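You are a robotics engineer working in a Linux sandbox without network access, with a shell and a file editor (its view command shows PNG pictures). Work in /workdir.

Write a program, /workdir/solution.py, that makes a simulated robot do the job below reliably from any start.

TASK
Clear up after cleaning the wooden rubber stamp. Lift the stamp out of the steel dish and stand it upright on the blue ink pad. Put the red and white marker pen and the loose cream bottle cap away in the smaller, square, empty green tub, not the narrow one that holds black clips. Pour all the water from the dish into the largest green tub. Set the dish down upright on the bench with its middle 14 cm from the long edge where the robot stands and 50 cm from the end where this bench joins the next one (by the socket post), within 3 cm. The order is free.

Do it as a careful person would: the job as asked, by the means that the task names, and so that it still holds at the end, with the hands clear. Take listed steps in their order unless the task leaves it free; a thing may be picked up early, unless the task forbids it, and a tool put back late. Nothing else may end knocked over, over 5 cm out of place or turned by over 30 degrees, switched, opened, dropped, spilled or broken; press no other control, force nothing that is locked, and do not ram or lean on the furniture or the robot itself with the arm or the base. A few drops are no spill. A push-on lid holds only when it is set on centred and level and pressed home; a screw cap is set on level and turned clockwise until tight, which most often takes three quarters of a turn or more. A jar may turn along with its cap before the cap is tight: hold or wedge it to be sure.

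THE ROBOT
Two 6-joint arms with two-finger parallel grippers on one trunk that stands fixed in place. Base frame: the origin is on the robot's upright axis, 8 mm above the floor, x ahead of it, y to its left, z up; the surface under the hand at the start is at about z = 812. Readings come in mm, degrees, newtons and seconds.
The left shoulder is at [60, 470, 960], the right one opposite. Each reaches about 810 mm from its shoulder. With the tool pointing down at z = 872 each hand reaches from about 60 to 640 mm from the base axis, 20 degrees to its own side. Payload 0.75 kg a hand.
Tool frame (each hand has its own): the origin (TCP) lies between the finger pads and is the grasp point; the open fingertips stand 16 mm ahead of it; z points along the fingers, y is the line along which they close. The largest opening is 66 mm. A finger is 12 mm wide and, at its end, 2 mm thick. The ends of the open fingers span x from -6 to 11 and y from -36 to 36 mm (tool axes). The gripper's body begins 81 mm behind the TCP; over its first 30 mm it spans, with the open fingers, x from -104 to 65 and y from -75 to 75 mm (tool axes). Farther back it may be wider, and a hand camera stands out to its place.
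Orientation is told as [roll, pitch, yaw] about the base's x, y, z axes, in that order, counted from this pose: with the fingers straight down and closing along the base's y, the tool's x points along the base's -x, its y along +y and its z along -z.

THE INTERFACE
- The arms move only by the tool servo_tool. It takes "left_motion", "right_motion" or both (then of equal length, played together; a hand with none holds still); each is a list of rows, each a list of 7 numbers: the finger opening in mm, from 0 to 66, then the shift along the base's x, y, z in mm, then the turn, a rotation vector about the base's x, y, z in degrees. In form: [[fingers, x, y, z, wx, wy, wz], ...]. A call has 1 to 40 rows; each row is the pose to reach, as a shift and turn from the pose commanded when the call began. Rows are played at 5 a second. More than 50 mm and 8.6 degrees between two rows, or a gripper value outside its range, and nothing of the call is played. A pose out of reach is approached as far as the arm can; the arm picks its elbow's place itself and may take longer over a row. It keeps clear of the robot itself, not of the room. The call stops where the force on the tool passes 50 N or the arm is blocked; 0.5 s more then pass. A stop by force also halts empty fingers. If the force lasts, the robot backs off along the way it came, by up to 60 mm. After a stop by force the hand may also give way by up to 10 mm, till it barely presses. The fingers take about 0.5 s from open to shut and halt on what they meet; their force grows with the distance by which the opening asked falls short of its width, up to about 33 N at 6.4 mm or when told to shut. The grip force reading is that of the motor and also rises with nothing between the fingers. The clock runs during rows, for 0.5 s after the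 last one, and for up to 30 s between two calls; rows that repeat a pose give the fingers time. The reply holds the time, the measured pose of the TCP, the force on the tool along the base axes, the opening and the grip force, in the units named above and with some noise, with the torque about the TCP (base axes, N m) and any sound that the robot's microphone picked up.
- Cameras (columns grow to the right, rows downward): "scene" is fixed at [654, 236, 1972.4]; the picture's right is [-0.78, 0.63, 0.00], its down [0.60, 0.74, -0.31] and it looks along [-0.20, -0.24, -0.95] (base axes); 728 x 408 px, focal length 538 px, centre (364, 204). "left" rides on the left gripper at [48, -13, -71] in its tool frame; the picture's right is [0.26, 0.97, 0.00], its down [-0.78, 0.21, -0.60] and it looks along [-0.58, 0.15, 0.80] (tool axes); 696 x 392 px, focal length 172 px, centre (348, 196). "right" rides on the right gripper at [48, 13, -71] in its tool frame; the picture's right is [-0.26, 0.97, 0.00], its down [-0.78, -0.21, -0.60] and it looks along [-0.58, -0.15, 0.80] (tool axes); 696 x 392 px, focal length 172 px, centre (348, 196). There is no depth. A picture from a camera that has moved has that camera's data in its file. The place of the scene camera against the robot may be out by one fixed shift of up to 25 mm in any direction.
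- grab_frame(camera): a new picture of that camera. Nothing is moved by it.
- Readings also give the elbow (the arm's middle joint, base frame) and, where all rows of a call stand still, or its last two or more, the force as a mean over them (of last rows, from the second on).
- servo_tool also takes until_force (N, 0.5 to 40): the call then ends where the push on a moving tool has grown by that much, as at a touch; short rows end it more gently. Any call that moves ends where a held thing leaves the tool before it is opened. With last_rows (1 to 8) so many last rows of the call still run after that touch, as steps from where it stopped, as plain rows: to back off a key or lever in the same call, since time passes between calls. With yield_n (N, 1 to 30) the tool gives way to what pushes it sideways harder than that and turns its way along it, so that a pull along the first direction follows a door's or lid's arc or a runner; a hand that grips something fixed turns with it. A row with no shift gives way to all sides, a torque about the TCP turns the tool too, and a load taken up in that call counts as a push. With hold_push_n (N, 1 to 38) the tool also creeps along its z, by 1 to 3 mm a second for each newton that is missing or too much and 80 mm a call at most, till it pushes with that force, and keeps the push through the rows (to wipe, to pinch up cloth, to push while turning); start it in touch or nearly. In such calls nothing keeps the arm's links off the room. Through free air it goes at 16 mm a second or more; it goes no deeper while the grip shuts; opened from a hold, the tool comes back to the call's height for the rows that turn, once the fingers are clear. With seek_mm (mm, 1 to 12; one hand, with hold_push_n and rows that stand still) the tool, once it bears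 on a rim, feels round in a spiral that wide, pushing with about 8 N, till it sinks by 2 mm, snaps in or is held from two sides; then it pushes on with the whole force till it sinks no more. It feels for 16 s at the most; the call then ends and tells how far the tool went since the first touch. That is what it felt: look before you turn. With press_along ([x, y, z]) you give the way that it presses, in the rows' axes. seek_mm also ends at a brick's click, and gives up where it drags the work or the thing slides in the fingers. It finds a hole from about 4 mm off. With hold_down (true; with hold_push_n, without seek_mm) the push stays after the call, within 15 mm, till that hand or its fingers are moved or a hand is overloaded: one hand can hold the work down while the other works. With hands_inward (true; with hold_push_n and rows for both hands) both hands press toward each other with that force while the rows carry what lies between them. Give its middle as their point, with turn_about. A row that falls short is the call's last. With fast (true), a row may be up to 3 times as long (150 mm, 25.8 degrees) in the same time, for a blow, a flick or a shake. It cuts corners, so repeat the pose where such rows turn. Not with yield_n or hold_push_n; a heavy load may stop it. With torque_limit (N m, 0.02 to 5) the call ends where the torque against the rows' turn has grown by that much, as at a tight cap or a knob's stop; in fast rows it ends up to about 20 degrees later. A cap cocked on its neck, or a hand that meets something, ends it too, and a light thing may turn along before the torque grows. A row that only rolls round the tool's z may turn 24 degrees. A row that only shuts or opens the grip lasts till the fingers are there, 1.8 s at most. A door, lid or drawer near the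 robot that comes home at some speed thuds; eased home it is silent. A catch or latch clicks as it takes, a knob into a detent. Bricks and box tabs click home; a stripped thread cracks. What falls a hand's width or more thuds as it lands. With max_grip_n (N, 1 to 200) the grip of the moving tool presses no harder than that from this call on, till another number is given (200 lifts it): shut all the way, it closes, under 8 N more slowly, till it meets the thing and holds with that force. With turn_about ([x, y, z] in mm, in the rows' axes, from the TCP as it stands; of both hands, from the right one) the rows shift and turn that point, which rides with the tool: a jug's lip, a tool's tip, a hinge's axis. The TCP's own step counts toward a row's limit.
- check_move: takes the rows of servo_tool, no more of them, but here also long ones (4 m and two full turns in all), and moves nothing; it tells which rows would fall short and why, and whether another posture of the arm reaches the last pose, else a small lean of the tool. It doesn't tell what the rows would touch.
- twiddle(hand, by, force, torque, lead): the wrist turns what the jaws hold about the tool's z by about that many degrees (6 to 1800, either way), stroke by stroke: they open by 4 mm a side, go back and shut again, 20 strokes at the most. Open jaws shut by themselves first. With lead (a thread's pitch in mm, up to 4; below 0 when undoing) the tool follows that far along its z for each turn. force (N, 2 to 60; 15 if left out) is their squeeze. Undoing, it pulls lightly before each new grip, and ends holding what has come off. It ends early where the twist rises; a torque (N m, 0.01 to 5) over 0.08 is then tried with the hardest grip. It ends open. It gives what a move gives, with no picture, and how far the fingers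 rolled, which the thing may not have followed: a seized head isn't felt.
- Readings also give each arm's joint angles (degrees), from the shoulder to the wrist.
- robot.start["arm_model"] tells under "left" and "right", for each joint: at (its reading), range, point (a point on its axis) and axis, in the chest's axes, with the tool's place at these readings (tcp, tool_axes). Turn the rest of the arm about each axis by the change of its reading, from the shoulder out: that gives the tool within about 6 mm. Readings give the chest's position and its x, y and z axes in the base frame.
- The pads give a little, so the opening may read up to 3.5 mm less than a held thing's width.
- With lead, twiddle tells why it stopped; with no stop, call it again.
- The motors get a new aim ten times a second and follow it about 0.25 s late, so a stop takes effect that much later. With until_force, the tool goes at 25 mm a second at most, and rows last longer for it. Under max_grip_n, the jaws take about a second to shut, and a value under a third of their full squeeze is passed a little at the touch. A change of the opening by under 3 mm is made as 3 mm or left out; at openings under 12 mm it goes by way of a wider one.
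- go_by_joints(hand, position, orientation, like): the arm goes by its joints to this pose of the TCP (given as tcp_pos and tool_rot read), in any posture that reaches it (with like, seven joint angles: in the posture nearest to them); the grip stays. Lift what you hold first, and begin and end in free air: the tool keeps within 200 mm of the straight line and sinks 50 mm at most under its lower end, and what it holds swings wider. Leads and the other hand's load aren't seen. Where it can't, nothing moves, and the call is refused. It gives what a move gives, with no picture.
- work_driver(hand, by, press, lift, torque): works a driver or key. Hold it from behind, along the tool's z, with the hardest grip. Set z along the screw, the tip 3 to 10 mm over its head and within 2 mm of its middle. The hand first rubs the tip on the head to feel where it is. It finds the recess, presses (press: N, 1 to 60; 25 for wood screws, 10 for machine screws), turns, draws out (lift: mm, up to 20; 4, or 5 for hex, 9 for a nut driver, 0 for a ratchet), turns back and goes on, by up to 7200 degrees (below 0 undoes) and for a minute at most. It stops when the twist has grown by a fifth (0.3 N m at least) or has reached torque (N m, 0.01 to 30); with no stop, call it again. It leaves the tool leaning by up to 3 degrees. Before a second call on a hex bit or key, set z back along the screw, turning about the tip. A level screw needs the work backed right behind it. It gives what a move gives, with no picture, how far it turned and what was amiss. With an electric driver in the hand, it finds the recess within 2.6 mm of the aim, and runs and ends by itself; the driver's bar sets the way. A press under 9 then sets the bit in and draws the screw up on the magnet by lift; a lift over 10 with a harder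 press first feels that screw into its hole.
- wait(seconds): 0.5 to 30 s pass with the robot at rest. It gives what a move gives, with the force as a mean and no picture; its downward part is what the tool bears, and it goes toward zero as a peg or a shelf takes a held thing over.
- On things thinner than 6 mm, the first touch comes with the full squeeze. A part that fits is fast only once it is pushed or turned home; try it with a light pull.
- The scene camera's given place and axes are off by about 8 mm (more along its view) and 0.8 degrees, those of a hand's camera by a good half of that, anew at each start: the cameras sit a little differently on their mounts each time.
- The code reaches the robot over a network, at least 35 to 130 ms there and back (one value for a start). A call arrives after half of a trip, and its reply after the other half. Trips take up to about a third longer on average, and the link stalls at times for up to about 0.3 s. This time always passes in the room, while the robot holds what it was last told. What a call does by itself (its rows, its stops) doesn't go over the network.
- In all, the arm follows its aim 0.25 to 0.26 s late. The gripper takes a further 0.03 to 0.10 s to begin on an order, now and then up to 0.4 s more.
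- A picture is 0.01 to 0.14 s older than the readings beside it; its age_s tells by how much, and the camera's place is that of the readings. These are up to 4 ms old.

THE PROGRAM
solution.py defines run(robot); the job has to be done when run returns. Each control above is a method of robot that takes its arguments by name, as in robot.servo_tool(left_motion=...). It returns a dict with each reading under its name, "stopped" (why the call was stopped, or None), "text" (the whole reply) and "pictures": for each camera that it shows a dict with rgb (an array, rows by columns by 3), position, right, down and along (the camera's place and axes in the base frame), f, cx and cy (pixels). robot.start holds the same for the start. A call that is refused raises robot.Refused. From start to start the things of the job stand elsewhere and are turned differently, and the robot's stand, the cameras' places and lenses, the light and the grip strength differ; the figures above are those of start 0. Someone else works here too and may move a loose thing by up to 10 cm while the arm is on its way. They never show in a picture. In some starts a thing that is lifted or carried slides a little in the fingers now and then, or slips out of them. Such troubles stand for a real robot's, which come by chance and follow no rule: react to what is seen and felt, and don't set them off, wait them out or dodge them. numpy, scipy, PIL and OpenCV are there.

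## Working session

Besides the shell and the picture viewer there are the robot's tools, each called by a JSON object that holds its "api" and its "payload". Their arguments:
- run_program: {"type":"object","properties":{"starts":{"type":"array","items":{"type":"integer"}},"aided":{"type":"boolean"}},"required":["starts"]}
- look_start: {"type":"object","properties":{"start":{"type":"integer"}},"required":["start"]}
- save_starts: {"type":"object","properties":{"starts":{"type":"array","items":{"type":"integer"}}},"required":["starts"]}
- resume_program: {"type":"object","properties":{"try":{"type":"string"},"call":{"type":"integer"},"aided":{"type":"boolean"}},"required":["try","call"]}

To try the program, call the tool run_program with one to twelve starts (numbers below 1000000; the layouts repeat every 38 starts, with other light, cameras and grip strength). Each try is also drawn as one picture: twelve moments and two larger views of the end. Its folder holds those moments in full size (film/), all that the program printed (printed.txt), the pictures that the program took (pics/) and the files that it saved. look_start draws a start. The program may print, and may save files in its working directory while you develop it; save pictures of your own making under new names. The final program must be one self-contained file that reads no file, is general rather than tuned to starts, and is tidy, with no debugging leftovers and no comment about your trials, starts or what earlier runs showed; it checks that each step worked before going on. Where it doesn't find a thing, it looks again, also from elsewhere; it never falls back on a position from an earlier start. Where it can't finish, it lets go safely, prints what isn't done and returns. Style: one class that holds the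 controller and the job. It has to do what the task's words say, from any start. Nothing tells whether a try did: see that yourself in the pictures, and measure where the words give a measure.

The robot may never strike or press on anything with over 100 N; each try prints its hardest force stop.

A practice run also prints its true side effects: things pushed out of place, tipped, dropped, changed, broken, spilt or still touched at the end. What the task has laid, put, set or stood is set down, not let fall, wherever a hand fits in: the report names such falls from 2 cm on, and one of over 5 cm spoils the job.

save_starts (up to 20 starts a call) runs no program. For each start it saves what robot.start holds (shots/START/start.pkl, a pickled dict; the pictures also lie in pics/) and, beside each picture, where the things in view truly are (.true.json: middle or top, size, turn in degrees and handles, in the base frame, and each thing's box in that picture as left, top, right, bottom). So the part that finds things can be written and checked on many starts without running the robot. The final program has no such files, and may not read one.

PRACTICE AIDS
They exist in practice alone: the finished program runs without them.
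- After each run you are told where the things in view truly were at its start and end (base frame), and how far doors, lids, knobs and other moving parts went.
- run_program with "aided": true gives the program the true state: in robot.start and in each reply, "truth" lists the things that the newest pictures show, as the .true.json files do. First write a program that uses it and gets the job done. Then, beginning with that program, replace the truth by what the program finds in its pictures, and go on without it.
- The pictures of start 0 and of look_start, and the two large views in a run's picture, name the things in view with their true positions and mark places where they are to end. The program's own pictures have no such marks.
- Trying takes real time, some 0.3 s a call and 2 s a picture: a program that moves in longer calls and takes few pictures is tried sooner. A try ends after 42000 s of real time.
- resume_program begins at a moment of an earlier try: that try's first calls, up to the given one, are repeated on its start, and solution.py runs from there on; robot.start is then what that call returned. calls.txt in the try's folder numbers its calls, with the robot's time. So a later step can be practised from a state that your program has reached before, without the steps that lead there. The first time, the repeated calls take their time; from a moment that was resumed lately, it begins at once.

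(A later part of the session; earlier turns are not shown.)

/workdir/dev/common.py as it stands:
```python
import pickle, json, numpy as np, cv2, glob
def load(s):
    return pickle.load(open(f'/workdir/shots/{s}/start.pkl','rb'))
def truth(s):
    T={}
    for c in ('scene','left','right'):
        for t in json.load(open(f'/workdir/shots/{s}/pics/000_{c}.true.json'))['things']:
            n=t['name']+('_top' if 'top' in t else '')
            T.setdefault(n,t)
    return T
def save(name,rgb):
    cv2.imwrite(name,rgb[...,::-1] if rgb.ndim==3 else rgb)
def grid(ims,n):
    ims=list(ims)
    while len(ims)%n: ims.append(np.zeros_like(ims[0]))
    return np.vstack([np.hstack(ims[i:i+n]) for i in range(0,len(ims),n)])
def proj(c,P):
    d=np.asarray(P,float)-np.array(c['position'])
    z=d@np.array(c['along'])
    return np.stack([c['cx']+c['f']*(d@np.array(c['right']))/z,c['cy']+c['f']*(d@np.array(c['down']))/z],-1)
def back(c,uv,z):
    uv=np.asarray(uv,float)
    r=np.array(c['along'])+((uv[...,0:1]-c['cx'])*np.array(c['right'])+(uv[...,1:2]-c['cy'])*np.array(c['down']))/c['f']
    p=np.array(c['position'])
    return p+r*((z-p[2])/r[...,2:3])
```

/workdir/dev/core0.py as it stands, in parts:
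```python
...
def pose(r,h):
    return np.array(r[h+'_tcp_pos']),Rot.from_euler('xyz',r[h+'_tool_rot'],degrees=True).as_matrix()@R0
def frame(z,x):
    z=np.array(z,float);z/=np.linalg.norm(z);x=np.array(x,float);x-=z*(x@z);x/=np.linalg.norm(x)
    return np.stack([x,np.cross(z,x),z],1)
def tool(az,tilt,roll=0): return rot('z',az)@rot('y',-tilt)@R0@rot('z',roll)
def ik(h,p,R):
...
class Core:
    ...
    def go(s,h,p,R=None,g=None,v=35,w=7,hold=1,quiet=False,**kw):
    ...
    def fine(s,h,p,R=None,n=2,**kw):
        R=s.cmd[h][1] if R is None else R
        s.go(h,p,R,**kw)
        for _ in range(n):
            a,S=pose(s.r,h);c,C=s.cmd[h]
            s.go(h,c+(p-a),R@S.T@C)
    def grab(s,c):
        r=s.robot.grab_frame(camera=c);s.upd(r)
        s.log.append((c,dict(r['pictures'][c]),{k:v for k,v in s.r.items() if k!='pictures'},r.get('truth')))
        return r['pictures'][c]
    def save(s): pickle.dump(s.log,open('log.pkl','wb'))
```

View /workdir/tmp/a.png

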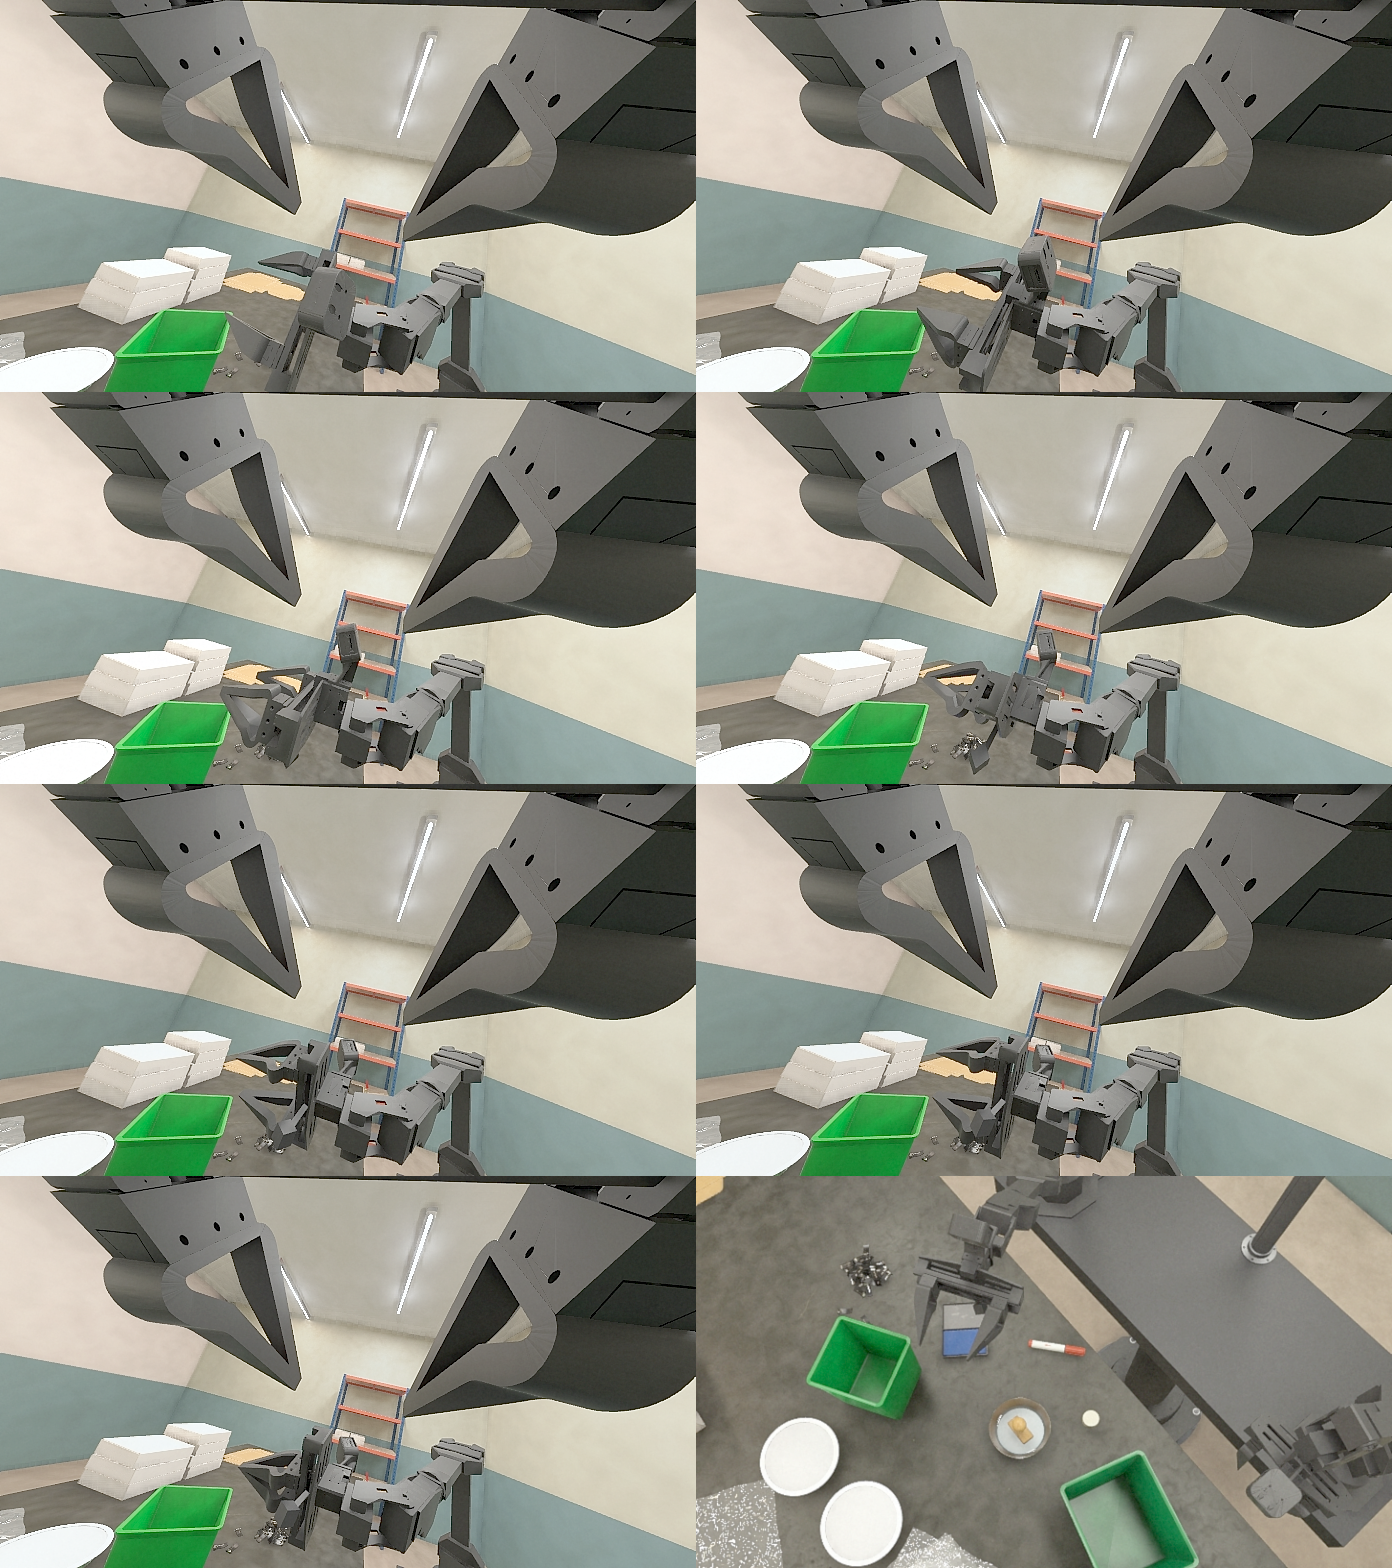

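```bash
cd /workdir/dev; cat > grip.py <<'E'
from common import *
from core0 import pose
L=pickle.load(open('../runs/005_start0/log.pkl','rb'))
g=lambda a:(255*(a/255.)**0.55).astype('uint8')
def view(i,plane,k=3.0,off=(0,0,0)):
    c,pic,r,_=L[i];p,R=pose(r,'right')
    zs=np.arange(40,-260,-1/k);us=np.arange(-130,110,1/k)
    Z,U=np.meshgrid(zs,us)
    P=p+np.array(off)+Z[...,None]*R[:,2]+U[...,None]*R[:,plane]
    uv=proj(pic,P).astype('float32')
    im=cv2.remap(g(pic['rgb']),uv[...,0],uv[...,1],cv2.INTER_CUBIC)
    for z in range(0,-260,-20):
        x=int((40-z)*k);cv2.putText(im,str(z),(x-10,12),0,.4,(255,0,0))
        for u in range(-120,110,20): cv2.circle(im,(x,int((u+130)*k)),1,(255,0,0),-1)
    for u in range(-120,110,20): cv2.putText(im,str(u),(0,int((u+130)*k)+4),0,.4,(255,0,0))
    print(i,(R.T@(pic['position']-p)).round())
    return im
save('../tmp/a.png',grid([view(7,0,2.4),view(9,0,2.4),view(13,1,2.4),view(15,1,2.4),view(14,0,2.4),view(17,1,2.4)],2))
E
python3 grip.py
```

```text
7 [-112.  240. -132.]
9 [  22.  265. -135.]
13 [ 185.  186. -137.]
15 [ 186.  185. -138.]
14 [ 46. 896. 113.]
17 [-628.  137.  255.]
```

View /workdir/tmp/a.png

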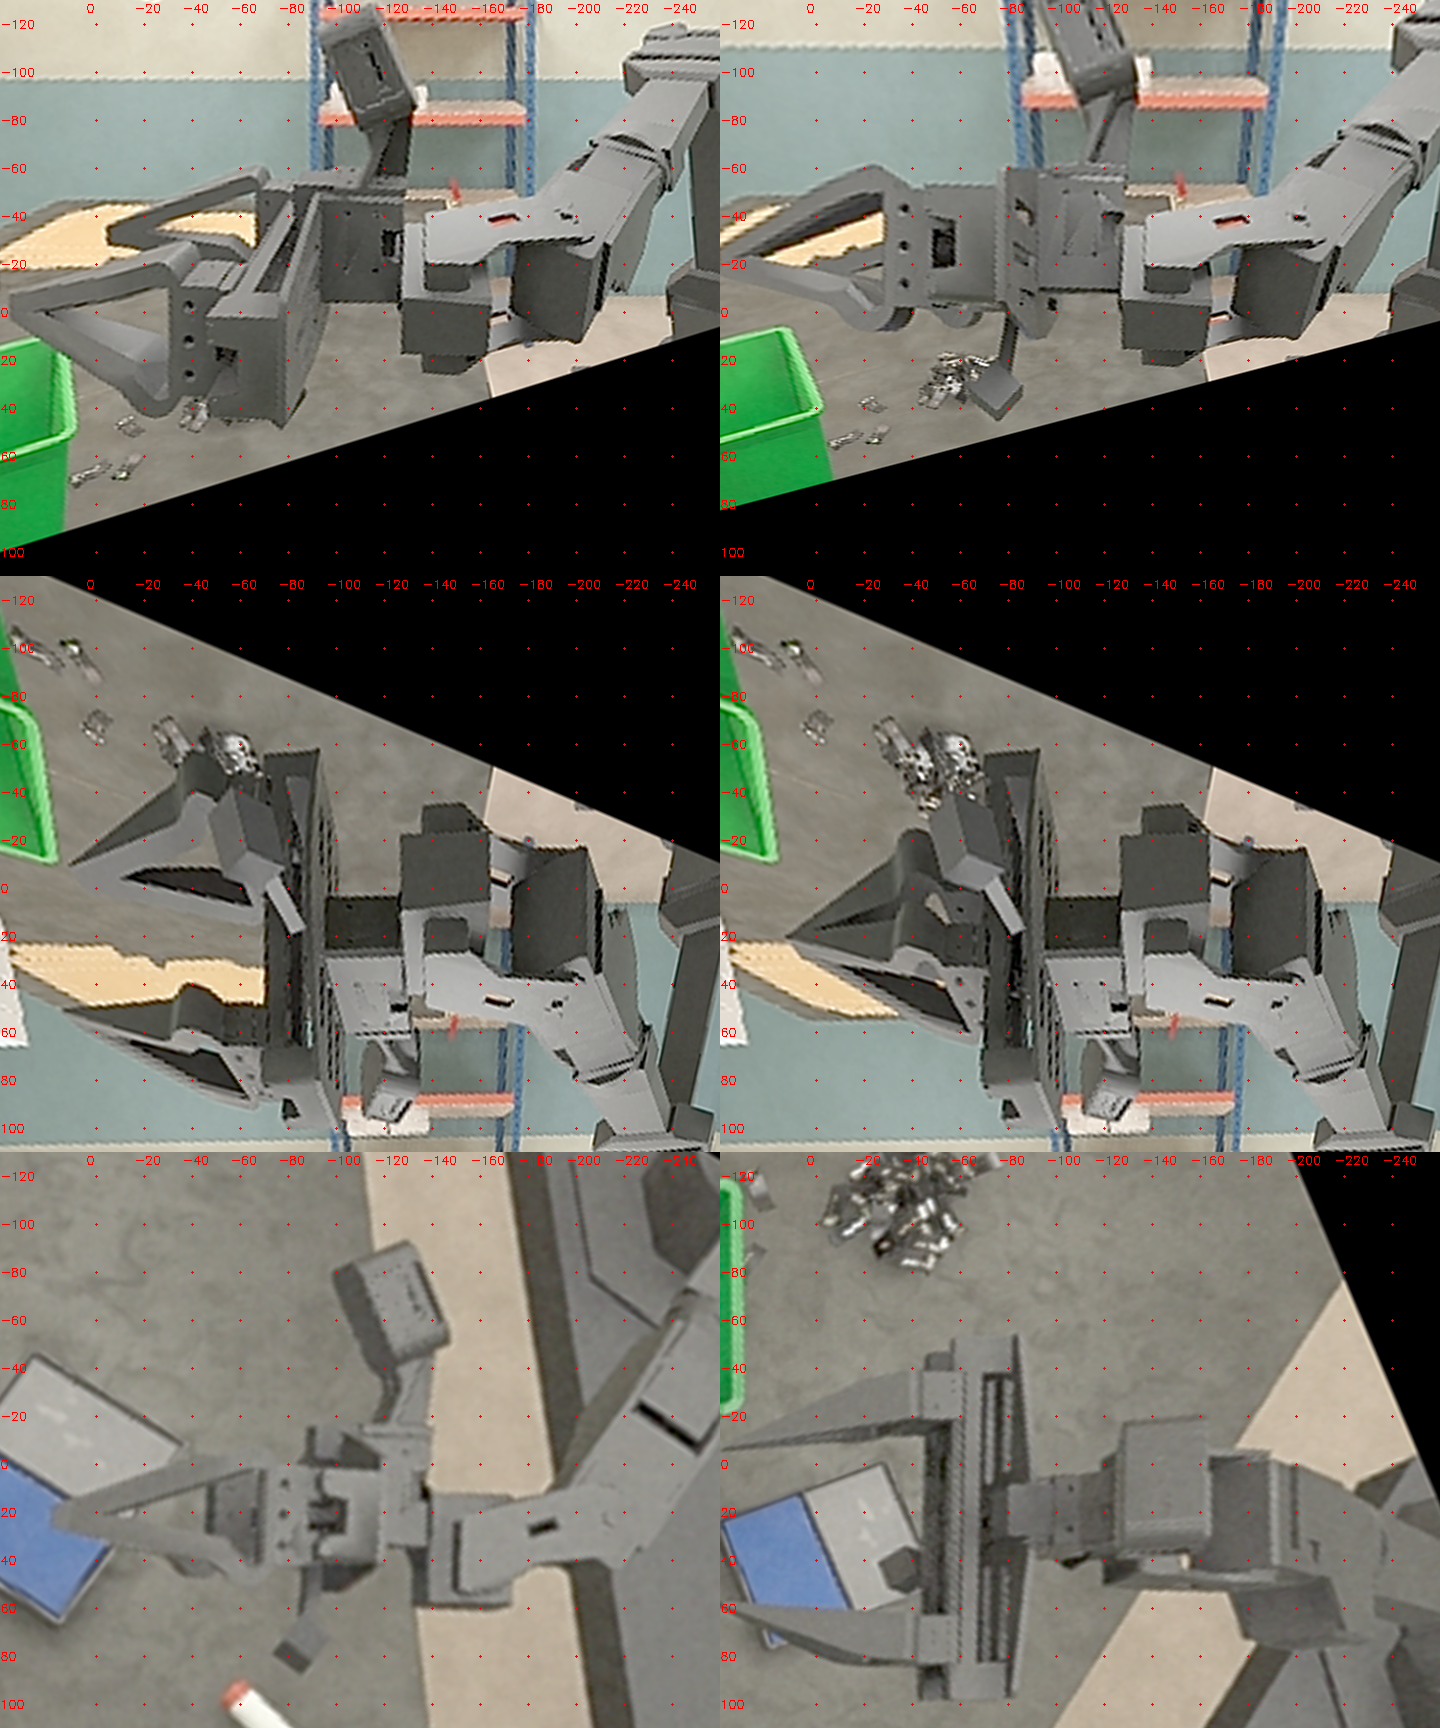

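```bash
cd /workdir/dev; python3 -c "
from common import *
L=pickle.load(open('../runs/005_start0/log.pkl','rb'))
ims=[cv2.resize(l[1]['rgb'],(696,392)) for l in L]
save('../tmp/a.png',grid([ims[i] for i in (21,22,23,24,25,27,28,29)],2))"
```

```text
(no output)
```

View /workdir/tmp/a.png

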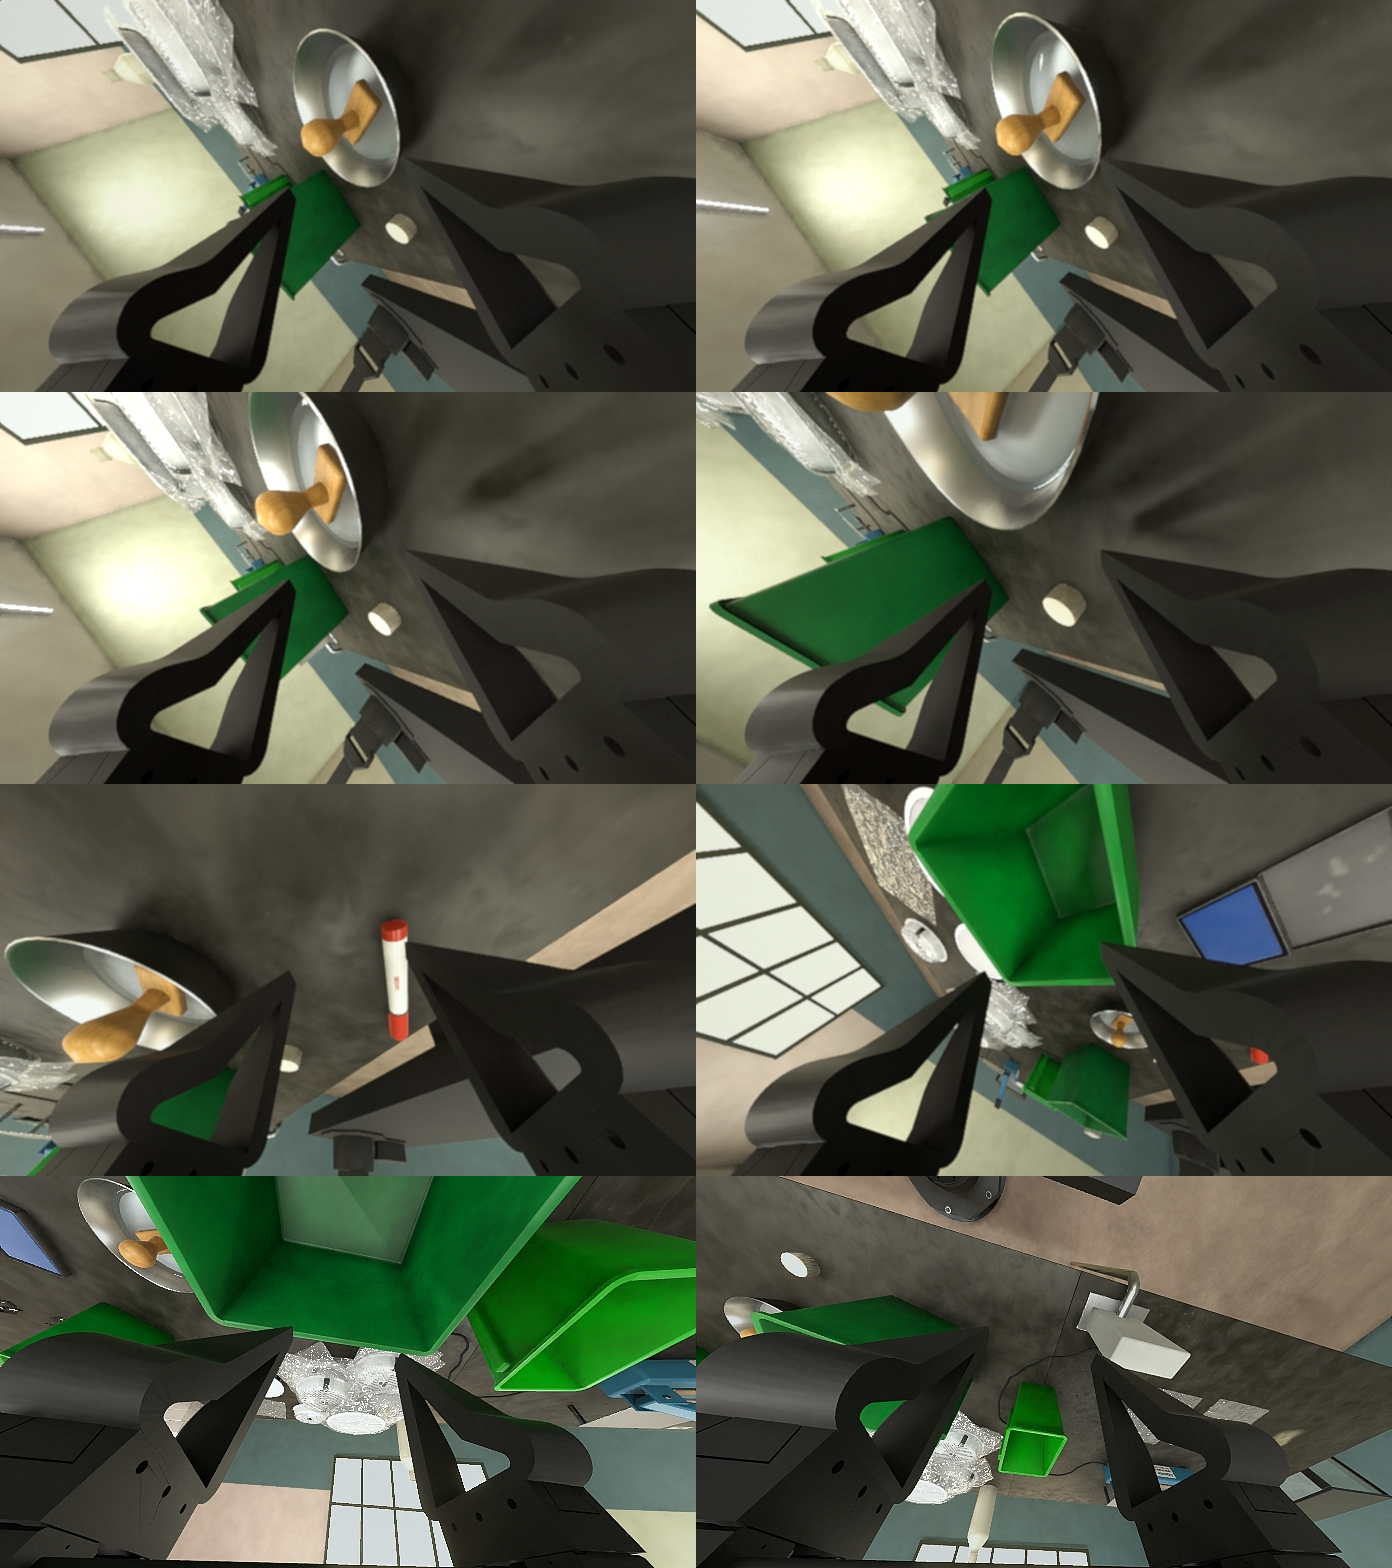

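```bash
cd /workdir; cat dev/core0.py > solution.py; cat >> solution.py <<'E'
def run(robot):
    c=Core(robot);A=np.array
    h='right'
    def pick(P,R,name,up=1060):
        P=A(P,float)
        c.go(h,[*(P-70*R[:,2])[:2],up],R,66)
        c.fine(h,P-50*R[:,2]+[0,0,10],R,1);c.grab(h)
        d=c.cmd[h][0]-pose(c.r,h)[0]
        c.go(h,P+d,v=15);c.grab(h)
        c.go(h,P+d,g=0,hold=4);c.grab(h);print(name)
        c.go(h,P+d+[0,0,60],v=15);c.grab(h)
    def drop():
        c.go(h,[*c.cmd[h][0][:2]-[20,40],1060],tool(45,40))
        c.go(h,[729,-305,1040],tool(14,50))
        c.go(h,[729,-305,1005],tool(14,45));c.grab(h)
        c.go(h,[729,-305,1005],g=55,hold=4);c.grab(h);print(c.r['text'][-300:])
        c.go(h,[690,-305,1060],tool(14,45))
    R=tool(57,30);pick(A([406,65,826])-7*R[:,2],R,'cap');drop()
    R=tool(131-180,0);R=tool(50,10,80)
    R=tool(131,10);pick(A([355,-119,825])-7*R[:,2],R,'pen');drop()
    R=tool(43,40);pick([546,-16,879],R,'stamp')
    c.go(h,[450,-150,960],tool(60,40))
    R=tool(43+55,40)
    c.go(h,[450,-269,960],R)
    c.fine(h,[518,-269,915],R,1);c.grab(h)
    for k in range(8): c.go(h,c.cmd[h][0]-[0,0,4])
    c.grab(h)
    c.go(h,c.cmd[h][0],g=60,hold=4);c.grab(h)
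    c.go(h,c.cmd[h][0]-60*R[:,2]);c.grab(h)
    c.go(h,[450,-320,1100]);c.go(h,[300,-470,1160],tool(0,0));c.grab('scene')
    h='left'
    D=A([546,-16,812.]);u=A([-1,0,0.])
    # grip at the rim point facing the robot, hand leaning to the left
    n=A([0,0,1.]);t=A([0,-1,0.]);w=np.radians(20);f=np.radians(35)
    down=-n*np.cos(w)-u*np.sin(w)
    z=down*np.cos(f)+t*np.sin(f);x=down*np.sin(f)-t*np.cos(f)
    R=frame(z,x);P=D+64*u+[0,0,35]
    c.go(h,[400,100,1120],R,40)
    c.fine(h,P-50*down,R,1);c.grab(h)
    d=c.cmd[h][0]-pose(c.r,h)[0]
    c.go(h,P+d,v=10);c.grab(h)
    c.go(h,P+d,g=0,hold=5);c.grab(h)
    print(c.T['cleaner dish'])
    c.go(h,P+d+[0,0,30],v=4);c.grab(h);print(c.T['cleaner dish'])
    c.go(h,P+d+[-30,40,260],v=10);c.grab(h);print(c.T['cleaner dish'])
    c.go(h,A([521-64,283-30,1110]),v=10);c.grab(h);c.grab('scene');print(c.T['cleaner dish'])
    c.save()
E
cd dev; python3 -c "
from core0 import *
A=np.array
D=A([546,-16,812.]);u=A([-1,0,0.])
n=A([0,0,1.]);t=A([0,-1,0.]);w=np.radians(20);f=np.radians(35)
down=-n*np.cos(w)-u*np.sin(w)
z=down*np.cos(f)+t*np.sin(f);x=down*np.sin(f)-t*np.cos(f)
R=frame(z,x);P=D+64*u+[0,0,35]
for p in ([400,100,1120],P,P+[-30,40,260],[521-64,283-30,1110]): print(ik('left',p,R).round())
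for p,R in (([729,-305,1040],tool(14,50)),([729,-305,1005],tool(14,45)),([355,-119,830],tool(131,10)),([355,-119,1060],tool(131,10)),([387,36,1060],tool(57,30)),([513,-46,1060],tool(43,40)),([518,-269,915],tool(98,40))): print(ik('right',p,R).round())
"
```

```text
[ 42.   4.  82.  17.  57. -59.]
[ 45.  44.  72.  26.  28. -70.]
[ 45.  24.  56.  14.  62. -54.]
[ 17.  -1.  90.  31.  65. -87.]
[14. 39. 48.  0. 43. -0.]
[14. 43. 46.  0. 46. -0.]
[ 46.  30.  93.  12.  57. -92.]
[ 46.  19.  64.  10.  96. -84.]
[57. 31. 50. -0. 69.  0.]
[43. 28. 59. -0. 53.  0.]
[   9.   31.   82.   43.   72. -105.]
```

{"api": "run_program", "payload": {"starts": [0], "aided": true}}

```text
start 0: the program ran to its end; ended at 102 s after 80 calls; force stops 0; side effects: cleaner dish is still touched; picture: runs/006_start0/film.png
truly, at the start (base frame, mm): rubber stamp middle [546.0, -16.0, 855.0], turned 90.0 degrees; ink pad top [518.0, -269.0, 826.0], turned 145.0 degrees; marker pen middle [355.0, -119.0, 821.0], turned 131.0 degrees; square green parts tub middle [729.0, -305.0, 897.0], turned 123.0 degrees; bottle cap middle [406.0, 65.0, 823.0], turned 90.0 degrees; cleaner dish middle [546.0, -16.0, 833.0], turned 90.0 degrees; large green parts tub middle [521.0, 283.0, 907.0], turned -105.0 degrees; black packing bench top [803.0, -438.0, 812.0], turned 90.0 degrees; spring clip middle [568.0, -540.0, 819.0], turned 27.0 degrees; spring clip middle [567.0, -556.0, 821.0], turned 28.0 degrees; ink pad middle [497.0, -298.0, 820.0], turned 145.0 degrees; spring clip middle [563.0, -585.0, 820.0], turned -21.0 degrees; spring clip middle [587.0, -560.0, 825.0], turned 73.0 degrees
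truly, at the end (base frame, mm): rubber stamp middle [514.0, -264.0, 865.0], turned 147.0 degrees; ink pad top [518.0, -269.0, 826.0], turned 145.0 degrees; marker pen middle [730.0, -308.0, 824.0], turned -7.0 degrees; square green parts tub middle [729.0, -305.0, 897.0], turned 123.0 degrees; bottle cap middle [762.0, -282.0, 827.0], turned -41.0 degrees; cleaner dish middle [523.0, 250.0, 1084.0], turned 90.0 degrees; large green parts tub middle [521.0, 283.0, 907.0], turned -105.0 degrees; black packing bench top [803.0, -438.0, 812.0], turned 90.0 degrees; spring clip middle [836.0, 193.0, 908.0], turned to -0.0 degrees (shut 0.0, open 140.0); spring clip middle [568.0, -540.0, 819.0], turned 27.0 degrees; spring clip middle [567.0, -556.0, 821.0], turned 28.0 degrees; ink pad middle [497.0, -298.0, 820.0], turned 145.0 degrees; spring clip middle [563.0, -585.0, 820.0], turned -21.0 degrees; spring clip middle [587.0, -560.0, 825.0], turned 73.0 degrees
truly, parts that move: spring clip turns from 0 (shut) to 140 (open) degrees: -0 at the start, -0 to -0 on the way, -0 at the end; spring clip turns from 0 (shut) to 140 (open) degrees: -0 at the start, -0 to -0 on the way, -0 at the end; spring clip turns from 0 (shut) to 140 (open) degrees: -0 at the start, -0 to -0 on the way, -0 at the end; spring clip turns from 0 (shut) to 140 (open) degrees: -0 at the start, -0 to -0 on the way, -0 at the end; spring clip turns from 0 (shut) to 140 (open) degrees: -0 at the start, -0 to -0 on the way, -0 at the end; spring clip turns from 0 (shut) to 140 (open) degrees: -0 at the start, -0 to -0 on the way, -0 at the end
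err [-1.4 -2.1  0. ] [0.  0.5 0.2] q4 82.3 F [3.4, -0.5, 5.1] g 27.3 33.8
66.0 r [ 520.8 -270.5  898.6]  err [-1.8 -2.1 -0.4] [0.1 0.5 0.2] q4 82.6 F [3.7, -0.3, 5.3] g 27.3 32.4
66.9 r [ 521.2 -270.4  894.5]  err [-1.4 -2.  -0.5] [0.1 0.5 0.3] q4 82.8 F [3.5, 1.1, 4.7] g 27.3 33.1
67.9 r [ 521.7 -270.2  890.4]  err [-0.9 -1.8 -0.6] [0.1 0.5 0.2] q4 82.9 F [4.2, 0.4, 3.9] g 27.3 33.7
68.8 r [ 521.5 -270.2  887.4]  err [-1.1 -1.8  0.4] [0.1 0.5 0.1] q4 83.1 F [3.9, 0.0, 5.2] g 27.3 33.2
70.7 r [ 521.7 -270.3  886.3]  err [-0.9 -1.9 -0.7] [0.  0.5 0.2] q4 83.1 F [0.2, -1.0, 4.7] g 60.3 0.0 left_mean force: [0.86, -0.72, 1.38] right_mean force: [1.08, -0.64, 4.45]
71.9 r [ 522.7 -306.   911.5]  err [ -5.3   0.6 -21.5] [0.1 3.  0.2] q4 80.3 F [-2.2, 0.6, -8.1] g 60.3 0.2
73.9 r [ 452.2 -318.5 1083.7]  err [  2.2   1.5 -16.3] [0.1 2.7 0.2] q4 80.1 F [1.3, 1.6, -8.4] g 60.3 0.1
77.6 r [ 302.6 -468.4 1154.5]  err [ 2.6  1.6 -5.5] [0.1 1.1 0.3] q4 91.0 F [1.1, 1.4, -9.1] g 60.3 0.1
81.4 l [ 398.6  103.  1115.2]  err [-1.4  3.  -4.8] [ 0.4  1.  -0. ] q4 82.6 F [-11.1, 10.8, -6.9] g 40.0 0.0
83.8 l [461.2 -11.  886.1]  err [-3.7  5.  -7.9] [ 0.6  1.1 -0.1] q4 75.3 F [-13.4, 14.3, 2.2] g 40.0 0.0
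84.7 l [466.3 -17.1 895.5]  err [-2.3  3.9 -6.4] [ 0.4  0.9 -0.3] q4 73.6 F [-14.7, 16.3, 0.9] g 40.0 0.0
86.7 l [477.5 -16.9 845.6]  err [-6.8  3.  -7.8] [ 0.7  1.2 -0.5] q4 72.6 F [-14.7, 13.8, 3.5] g 40.0 0.1
88.7 l [480.2 -17.4 847.5]  err [-4.1  2.5 -5.9] [ 0.1  0.7 -0.3] q4 72.5 F [-10.7, 10.6, 3.8] g 2.6 33.1 left_mean force: [-9.3, 8.64, 3.53] right_mean force: [0.85, 0.78, -8.55]
{'name': 'cleaner dish', 'centre': [544.0, -15.0, 838.0], 'size': [136.0, 133.0, 43.0], 'yaw': 90.0, 'tilt': 5, 'foot_top_z': [809.0, 866.0]}
91.1 l [477.  -13.9 847.6]  err [ -7.3   6.  -35.8] [ 2.1  2.6 -0.2] q4 71.4 F [-2.3, 1.6, -9.4] g 2.6 32.9
{'name': 'cleaner dish', 'centre': [541.0, -11.0, 836.0], 'size': [136.0, 133.0, 43.0], 'yaw': 90.0, 'tilt': 3, 'foot_top_z': [811.0, 861.0]}
96.7 l [ 455.7   15.5 1076.7]  err [  1.4  -4.6 -36.7] [ 2.3  2.9 -0.3] q4 56.1 F [-1.0, -1.1, -10.8] g 2.6 33.3
{'name': 'cleaner dish', 'centre': [520.0, 18.0, 1064.0], 'size': [136.0, 133.0, 43.0], 'yaw': 91.0, 'tilt': 2, 'foot_top_z': [1039.0, 1090.0]}
102.3 l [ 461.5  251.1 1093.5]  err [  4.5  -1.9 -16.5] [0.5 2.3 0. ] q4 91.3 F [17.9, -6.6, 2.2] g 2.6 33.1
{'name': 'cleaner dish', 'centre': [523.0, 250.0, 1084.0], 'size': [136.0, 133.0, 43.0], 'yaw': 90.0, 'tilt': 3, 'foot_top_z': [1057.0, 1111.0]}
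```

```bash
cd /workdir; head -62 runs/006_start0/printed.txt | sed 's/left_mean.*//' | grep -v "^chest\|^right_\|^$" | cut -c1-150; cd dev; python3 -c "
from common import *
L=pickle.load(open('../runs/006_start0/log.pkl','rb'))
ims=[cv2.resize(l[1]['rgb'],(464,261),interpolation=cv2.INTER_AREA) for l in L]
print(len(L))
save('../tmp/a.png',grid([ims[i] for i in (0,1,3,5,6,7,9,11,12,13,15,16,17,19,21,22,23,26)],3))"
```

```text
3.8 r [ 383.3   31.1 1053.2]  err [-1.7 -1.6 -6.8] [-0.4  0.3 -0.3] q4 53.4 F [-12.2, -21.5, -9.8] g 66.0 0.1
5.5 r [389.3  39.6 884.8]  err [-1.2 -1.5 -0.6] [-0.   0.1 -0.3] q4 74.3 F [2.2, 4.0, 5.7] g 66.0 0.1
6.5 r [389.4  40.1 882.8]  err [-2.3 -2.5 -3.1] [-0.1  0.1 -0.1] q4 74.3 F [-1.5, -3.1, 4.5] g 66.0 0.1
8.1 r [402.7  60.5 835.1]  err [-3.6 -4.1 -0.1] [-0.3 -0.1  0.3] q4 67.5 F [-15.0, -23.5, 9.0] g 66.0 0.0
9.9 r [396.6  64.9 834.3]  err [-9.7  0.3 -0.9] [0.1 0.4 0.7] q4 67.4 F [-16.6, -20.0, 7.9] g 34.8 33.2 
cap
11.7 r [399.9  58.9 861.7]  err [ -6.4  -5.7 -33.5] [-2.2  1.7  0.1] q4 63.7 F [-2.3, -2.5, -8.3] g 34.8 32.8
13.5 r [ 387.2   26.8 1032.4]  err [  0.9   2.2 -27.6] [-2.1  1.2 -0.1] q4 69.4 F [4.2, 4.6, -5.3] g 34.8 33.4
17.0 r [ 725.6 -304.3 1030.8]  err [-3.4  0.7 -9.2] [-0.   0.4  0.1] q4 50.7 F [-27.2, -5.5, -7.4] g 34.8 32.6
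18.2 r [ 725.3 -304.4  996. ]  err [-3.7  0.6 -9. ] [-0.1  0.6  0. ] q4 48.3 F [-29.1, -7.3, -5.2] g 34.8 33.6
20.0 r [ 725.4 -304.4  996.1]  err [-3.6  0.6 -8.9] [-0.1  0.6  0. ] q4 48.3 F [-15.4, -4.6, -0.1] g 54.8 0.1 
t_opening: 54.8
right joints allow a turn about the tool's z of: [170.0, -170.0]
21.2 r [ 693.1 -304.6 1031.4]  err [  3.1   0.4 -28.6] [-0.7  1.8  0.1] q4 55.3 F [25.8, 5.8, 2.7] g 54.8 0.1
25.6 r [ 363.2 -130.8 1056.2]  err [-0.6 -1.7 -3.8] [-0.1  1.1 -0.7] q4 65.0 F [-12.6, -12.9, -8.5] g 65.8 0.0
27.3 r [ 360.8 -128.3  891.9]  err [-0.7 -1.8  0.8] [-0.1  0.8 -0.3] q4 89.0 F [2.7, 2.4, 6.3] g 65.8 0.1
28.2 r [ 360.9 -126.   890.5]  err [-1.3 -1.4  0.1] [-0.1  1.  -0.2] q4 89.0 F [1.8, 1.1, 5.7] g 65.8 0.1
29.9 r [ 356.8 -120.4  833.1]  err [-0.3 -1.8  1.3] [-0.2  0.7 -0.2] q4 92.5 F [3.6, 2.4, 5.1] g 65.8 0.1
31.8 r [ 355.9 -120.1  833. ]  err [-1.2 -1.5  1.2] [ 0.   0.9 -0.3] q4 92.5 F [-0.6, -1.7, 7.6] g 15.6 32.8 
pen
33.6 r [ 352.2 -123.6  871.9]  err [ -4.9  -5.  -19.9] [-1.8  2.6 -0.2] q4 89.4 F [-0.3, -0.9, -8.7] g 15.6 32.9
37.0 r [ 337.7 -157.3 1050.5]  err [ 0.6  1.3 -9.5] [-0.9  0.8  0.2] q4 112.8 F [10.0, 8.6, 2.6] g 15.4 33.3
40.2 r [ 726.9 -303.5 1030.7]  err [-2.1  1.5 -9.3] [-0.1  0.3  0.1] q4 50.1 F [-27.4, -7.7, -6.2] g 15.4 33.3
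41.4 r [ 726.1 -303.6  996.4]  err [-2.9  1.4 -8.6] [-0.1  0.7  0.1] q4 47.5 F [-28.1, -7.0, -6.1] g 15.4 32.9
43.2 r [ 726.2 -303.6  996.3]  err [-2.8  1.4 -8.7] [-0.1  0.7  0.1] q4 47.5 F [-25.3, -6.1, -4.3] g 54.6 0.1 
4.6
right joints allow a turn about the tool's z of: [170.0, -170.0]
heard: thud
44.4 r [ 693.9 -304.6 1031.5]  err [  3.9   0.4 -28.5] [-0.6  1.9  0.2] q4 54.7 F [25.6, 6.2, 2.7] g 54.6 0.0
47.0 r [ 511.9  -49.5 1051.1]  err [-1.2 -2.8 -8.9] [-0.6  0.5 -0.3] q4 61.2 F [-14.6, -15.1, -8.6] g 65.6 0.0
48.5 r [521.3 -39.6 926.5]  err [-1.2 -1.7 -0.8] [-0.1  0.1 -0.2] q4 74.1 F [4.3, 3.0, 5.5] g 65.6 0.0
49.5 r [521.  -38.4 923.8]  err [-2.7 -2.2 -4.3] [-0.1  0.2 -0. ] q4 74.1 F [-4.5, -3.2, 3.1] g 65.6 0.0
51.1 r [543.4 -17.5 875.7]  err [-5.3 -3.7 -7.6] [-0.4  0.6  0.1] q4 65.2 F [-15.9, -14.4, 1.9] g 65.6 0.0
53.3 r [543.3 -17.3 875.7]  err [-5.4 -3.5 -7.6] [-0.5  0.5  0.1] q4 65.2 F [-16.2, -13.7, 1.7] g 27.1 33.4 
stamp
55.1 r [542.7 -17.4 905.4]  err [ -6.   -3.6 -37.9] [-2.   2.4  0.3] q4 60.0 F [-0.4, 0.0, -8.4] g 27.3 33.9
56.9 r [ 448.6 -148.6  943.2]  err [ -1.4   1.4 -16.8] [-0.8  1.3 -0.1] q4 104.9 F [12.9, 9.5, -3.3] g 27.3 32.8
58.9 r [ 446.  -269.9  957.4]  err [-4.  -0.9 -2.6] [ 0.5  1.  -0.2] q4 98.5 F [-14.8, -0.9, -1.5] g 27.3 32.6
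60.2 r [ 513.4 -269.6  911. ]  err [-4.6 -0.6 -4. ] [ 0.3  1.3 -0.3] q4 83.1 F [-18.7, -2.2, -0.4] g 27.3 32.6
61.2 r [ 517.6 -270.6  913.5]  err [-5.  -2.2 -5.5] [ 0.2  1.6 -0. ] q4 82.0 F [-16.0, -3.6, 0.1] g 27.3 32.7
62.2 r [ 519.  -270.3  912.2]  err [-3.6 -1.9 -2.8] [0.2 1.1 0.1] q4 82.0 F [-10.9, -2.6, 1.6] g 27.3 33.3
63.1 r [ 520.4 -270.5  910.6]  err [-2.2 -2.1 -0.4] [0.1 0.6 0.1] q4 82.0 F [0.7, -0.2, 3.9] g 27.3 32.4
64.1 r [ 521.  -270.5  907.4]  err [-1.6 -2.1  0.4] [0.1 0.5 0.2] q4 82.0 F [3.2, 0.0, 5.5] g 27.3 33.2
65.0 r [ 521.2 -270.5  903. ]  err [-1.4 -2.1  0. ] [0.  0.5 0.2] q4 82.3 F [3.4, -0.5, 5.1] g 27.3 33.8
66.0 r [ 520.8 -270.5  898.6]  err [-1.8 -2.1 -0.4] [0.1 0.5 0.2] q4 82.6 F [3.7, -0.3, 5.3] g 27.3 32.4
66.9 r [ 521.2 -270.4  894.5]  err [-1.4 -2.  -0.5] [0.1 0.5 0.3] q4 82.8 F [3.5, 1.1, 4.7] g 27.3 33.1
67.9 r [ 521.7 -270.2  890.4]  err [-0.9 -1.8 -0.6] [0.1 0.5 0.2] q4 82.9 F [4.2, 0.4, 3.9] g 27.3 33.7
68.8 r [ 521.5 -270.2  887.4]  err [-1.1 -1.8  0.4] [0.1 0.5 0.1] q4 83.1 F [3.9, 0.0, 5.2] g 27.3 33.2
70.7 r [ 521.7 -270.3  886.3]  err [-0.9 -1.9 -0.7] [0.  0.5 0.2] q4 83.1 F [0.2, -1.0, 4.7] g 60.3 0.0 
71.9 r [ 522.7 -306.   911.5]  err [ -5.3   0.6 -21.5] [0.1 3.  0.2] q4 80.3 F [-2.2, 0.6, -8.1] g 60.3 0.2
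73.9 r [ 452.2 -318.5 1083.7]  err [  2.2   1.5 -16.3] [0.1 2.7 0.2] q4 80.1 F [1.3, 1.6, -8.4] g 60.3 0.1
77.6 r [ 302.6 -468.4 1154.5]  err [ 2.6  1.6 -5.5] [0.1 1.1 0.3] q4 91.0 F [1.1, 1.4, -9.1] g 60.3 0.1
28
```

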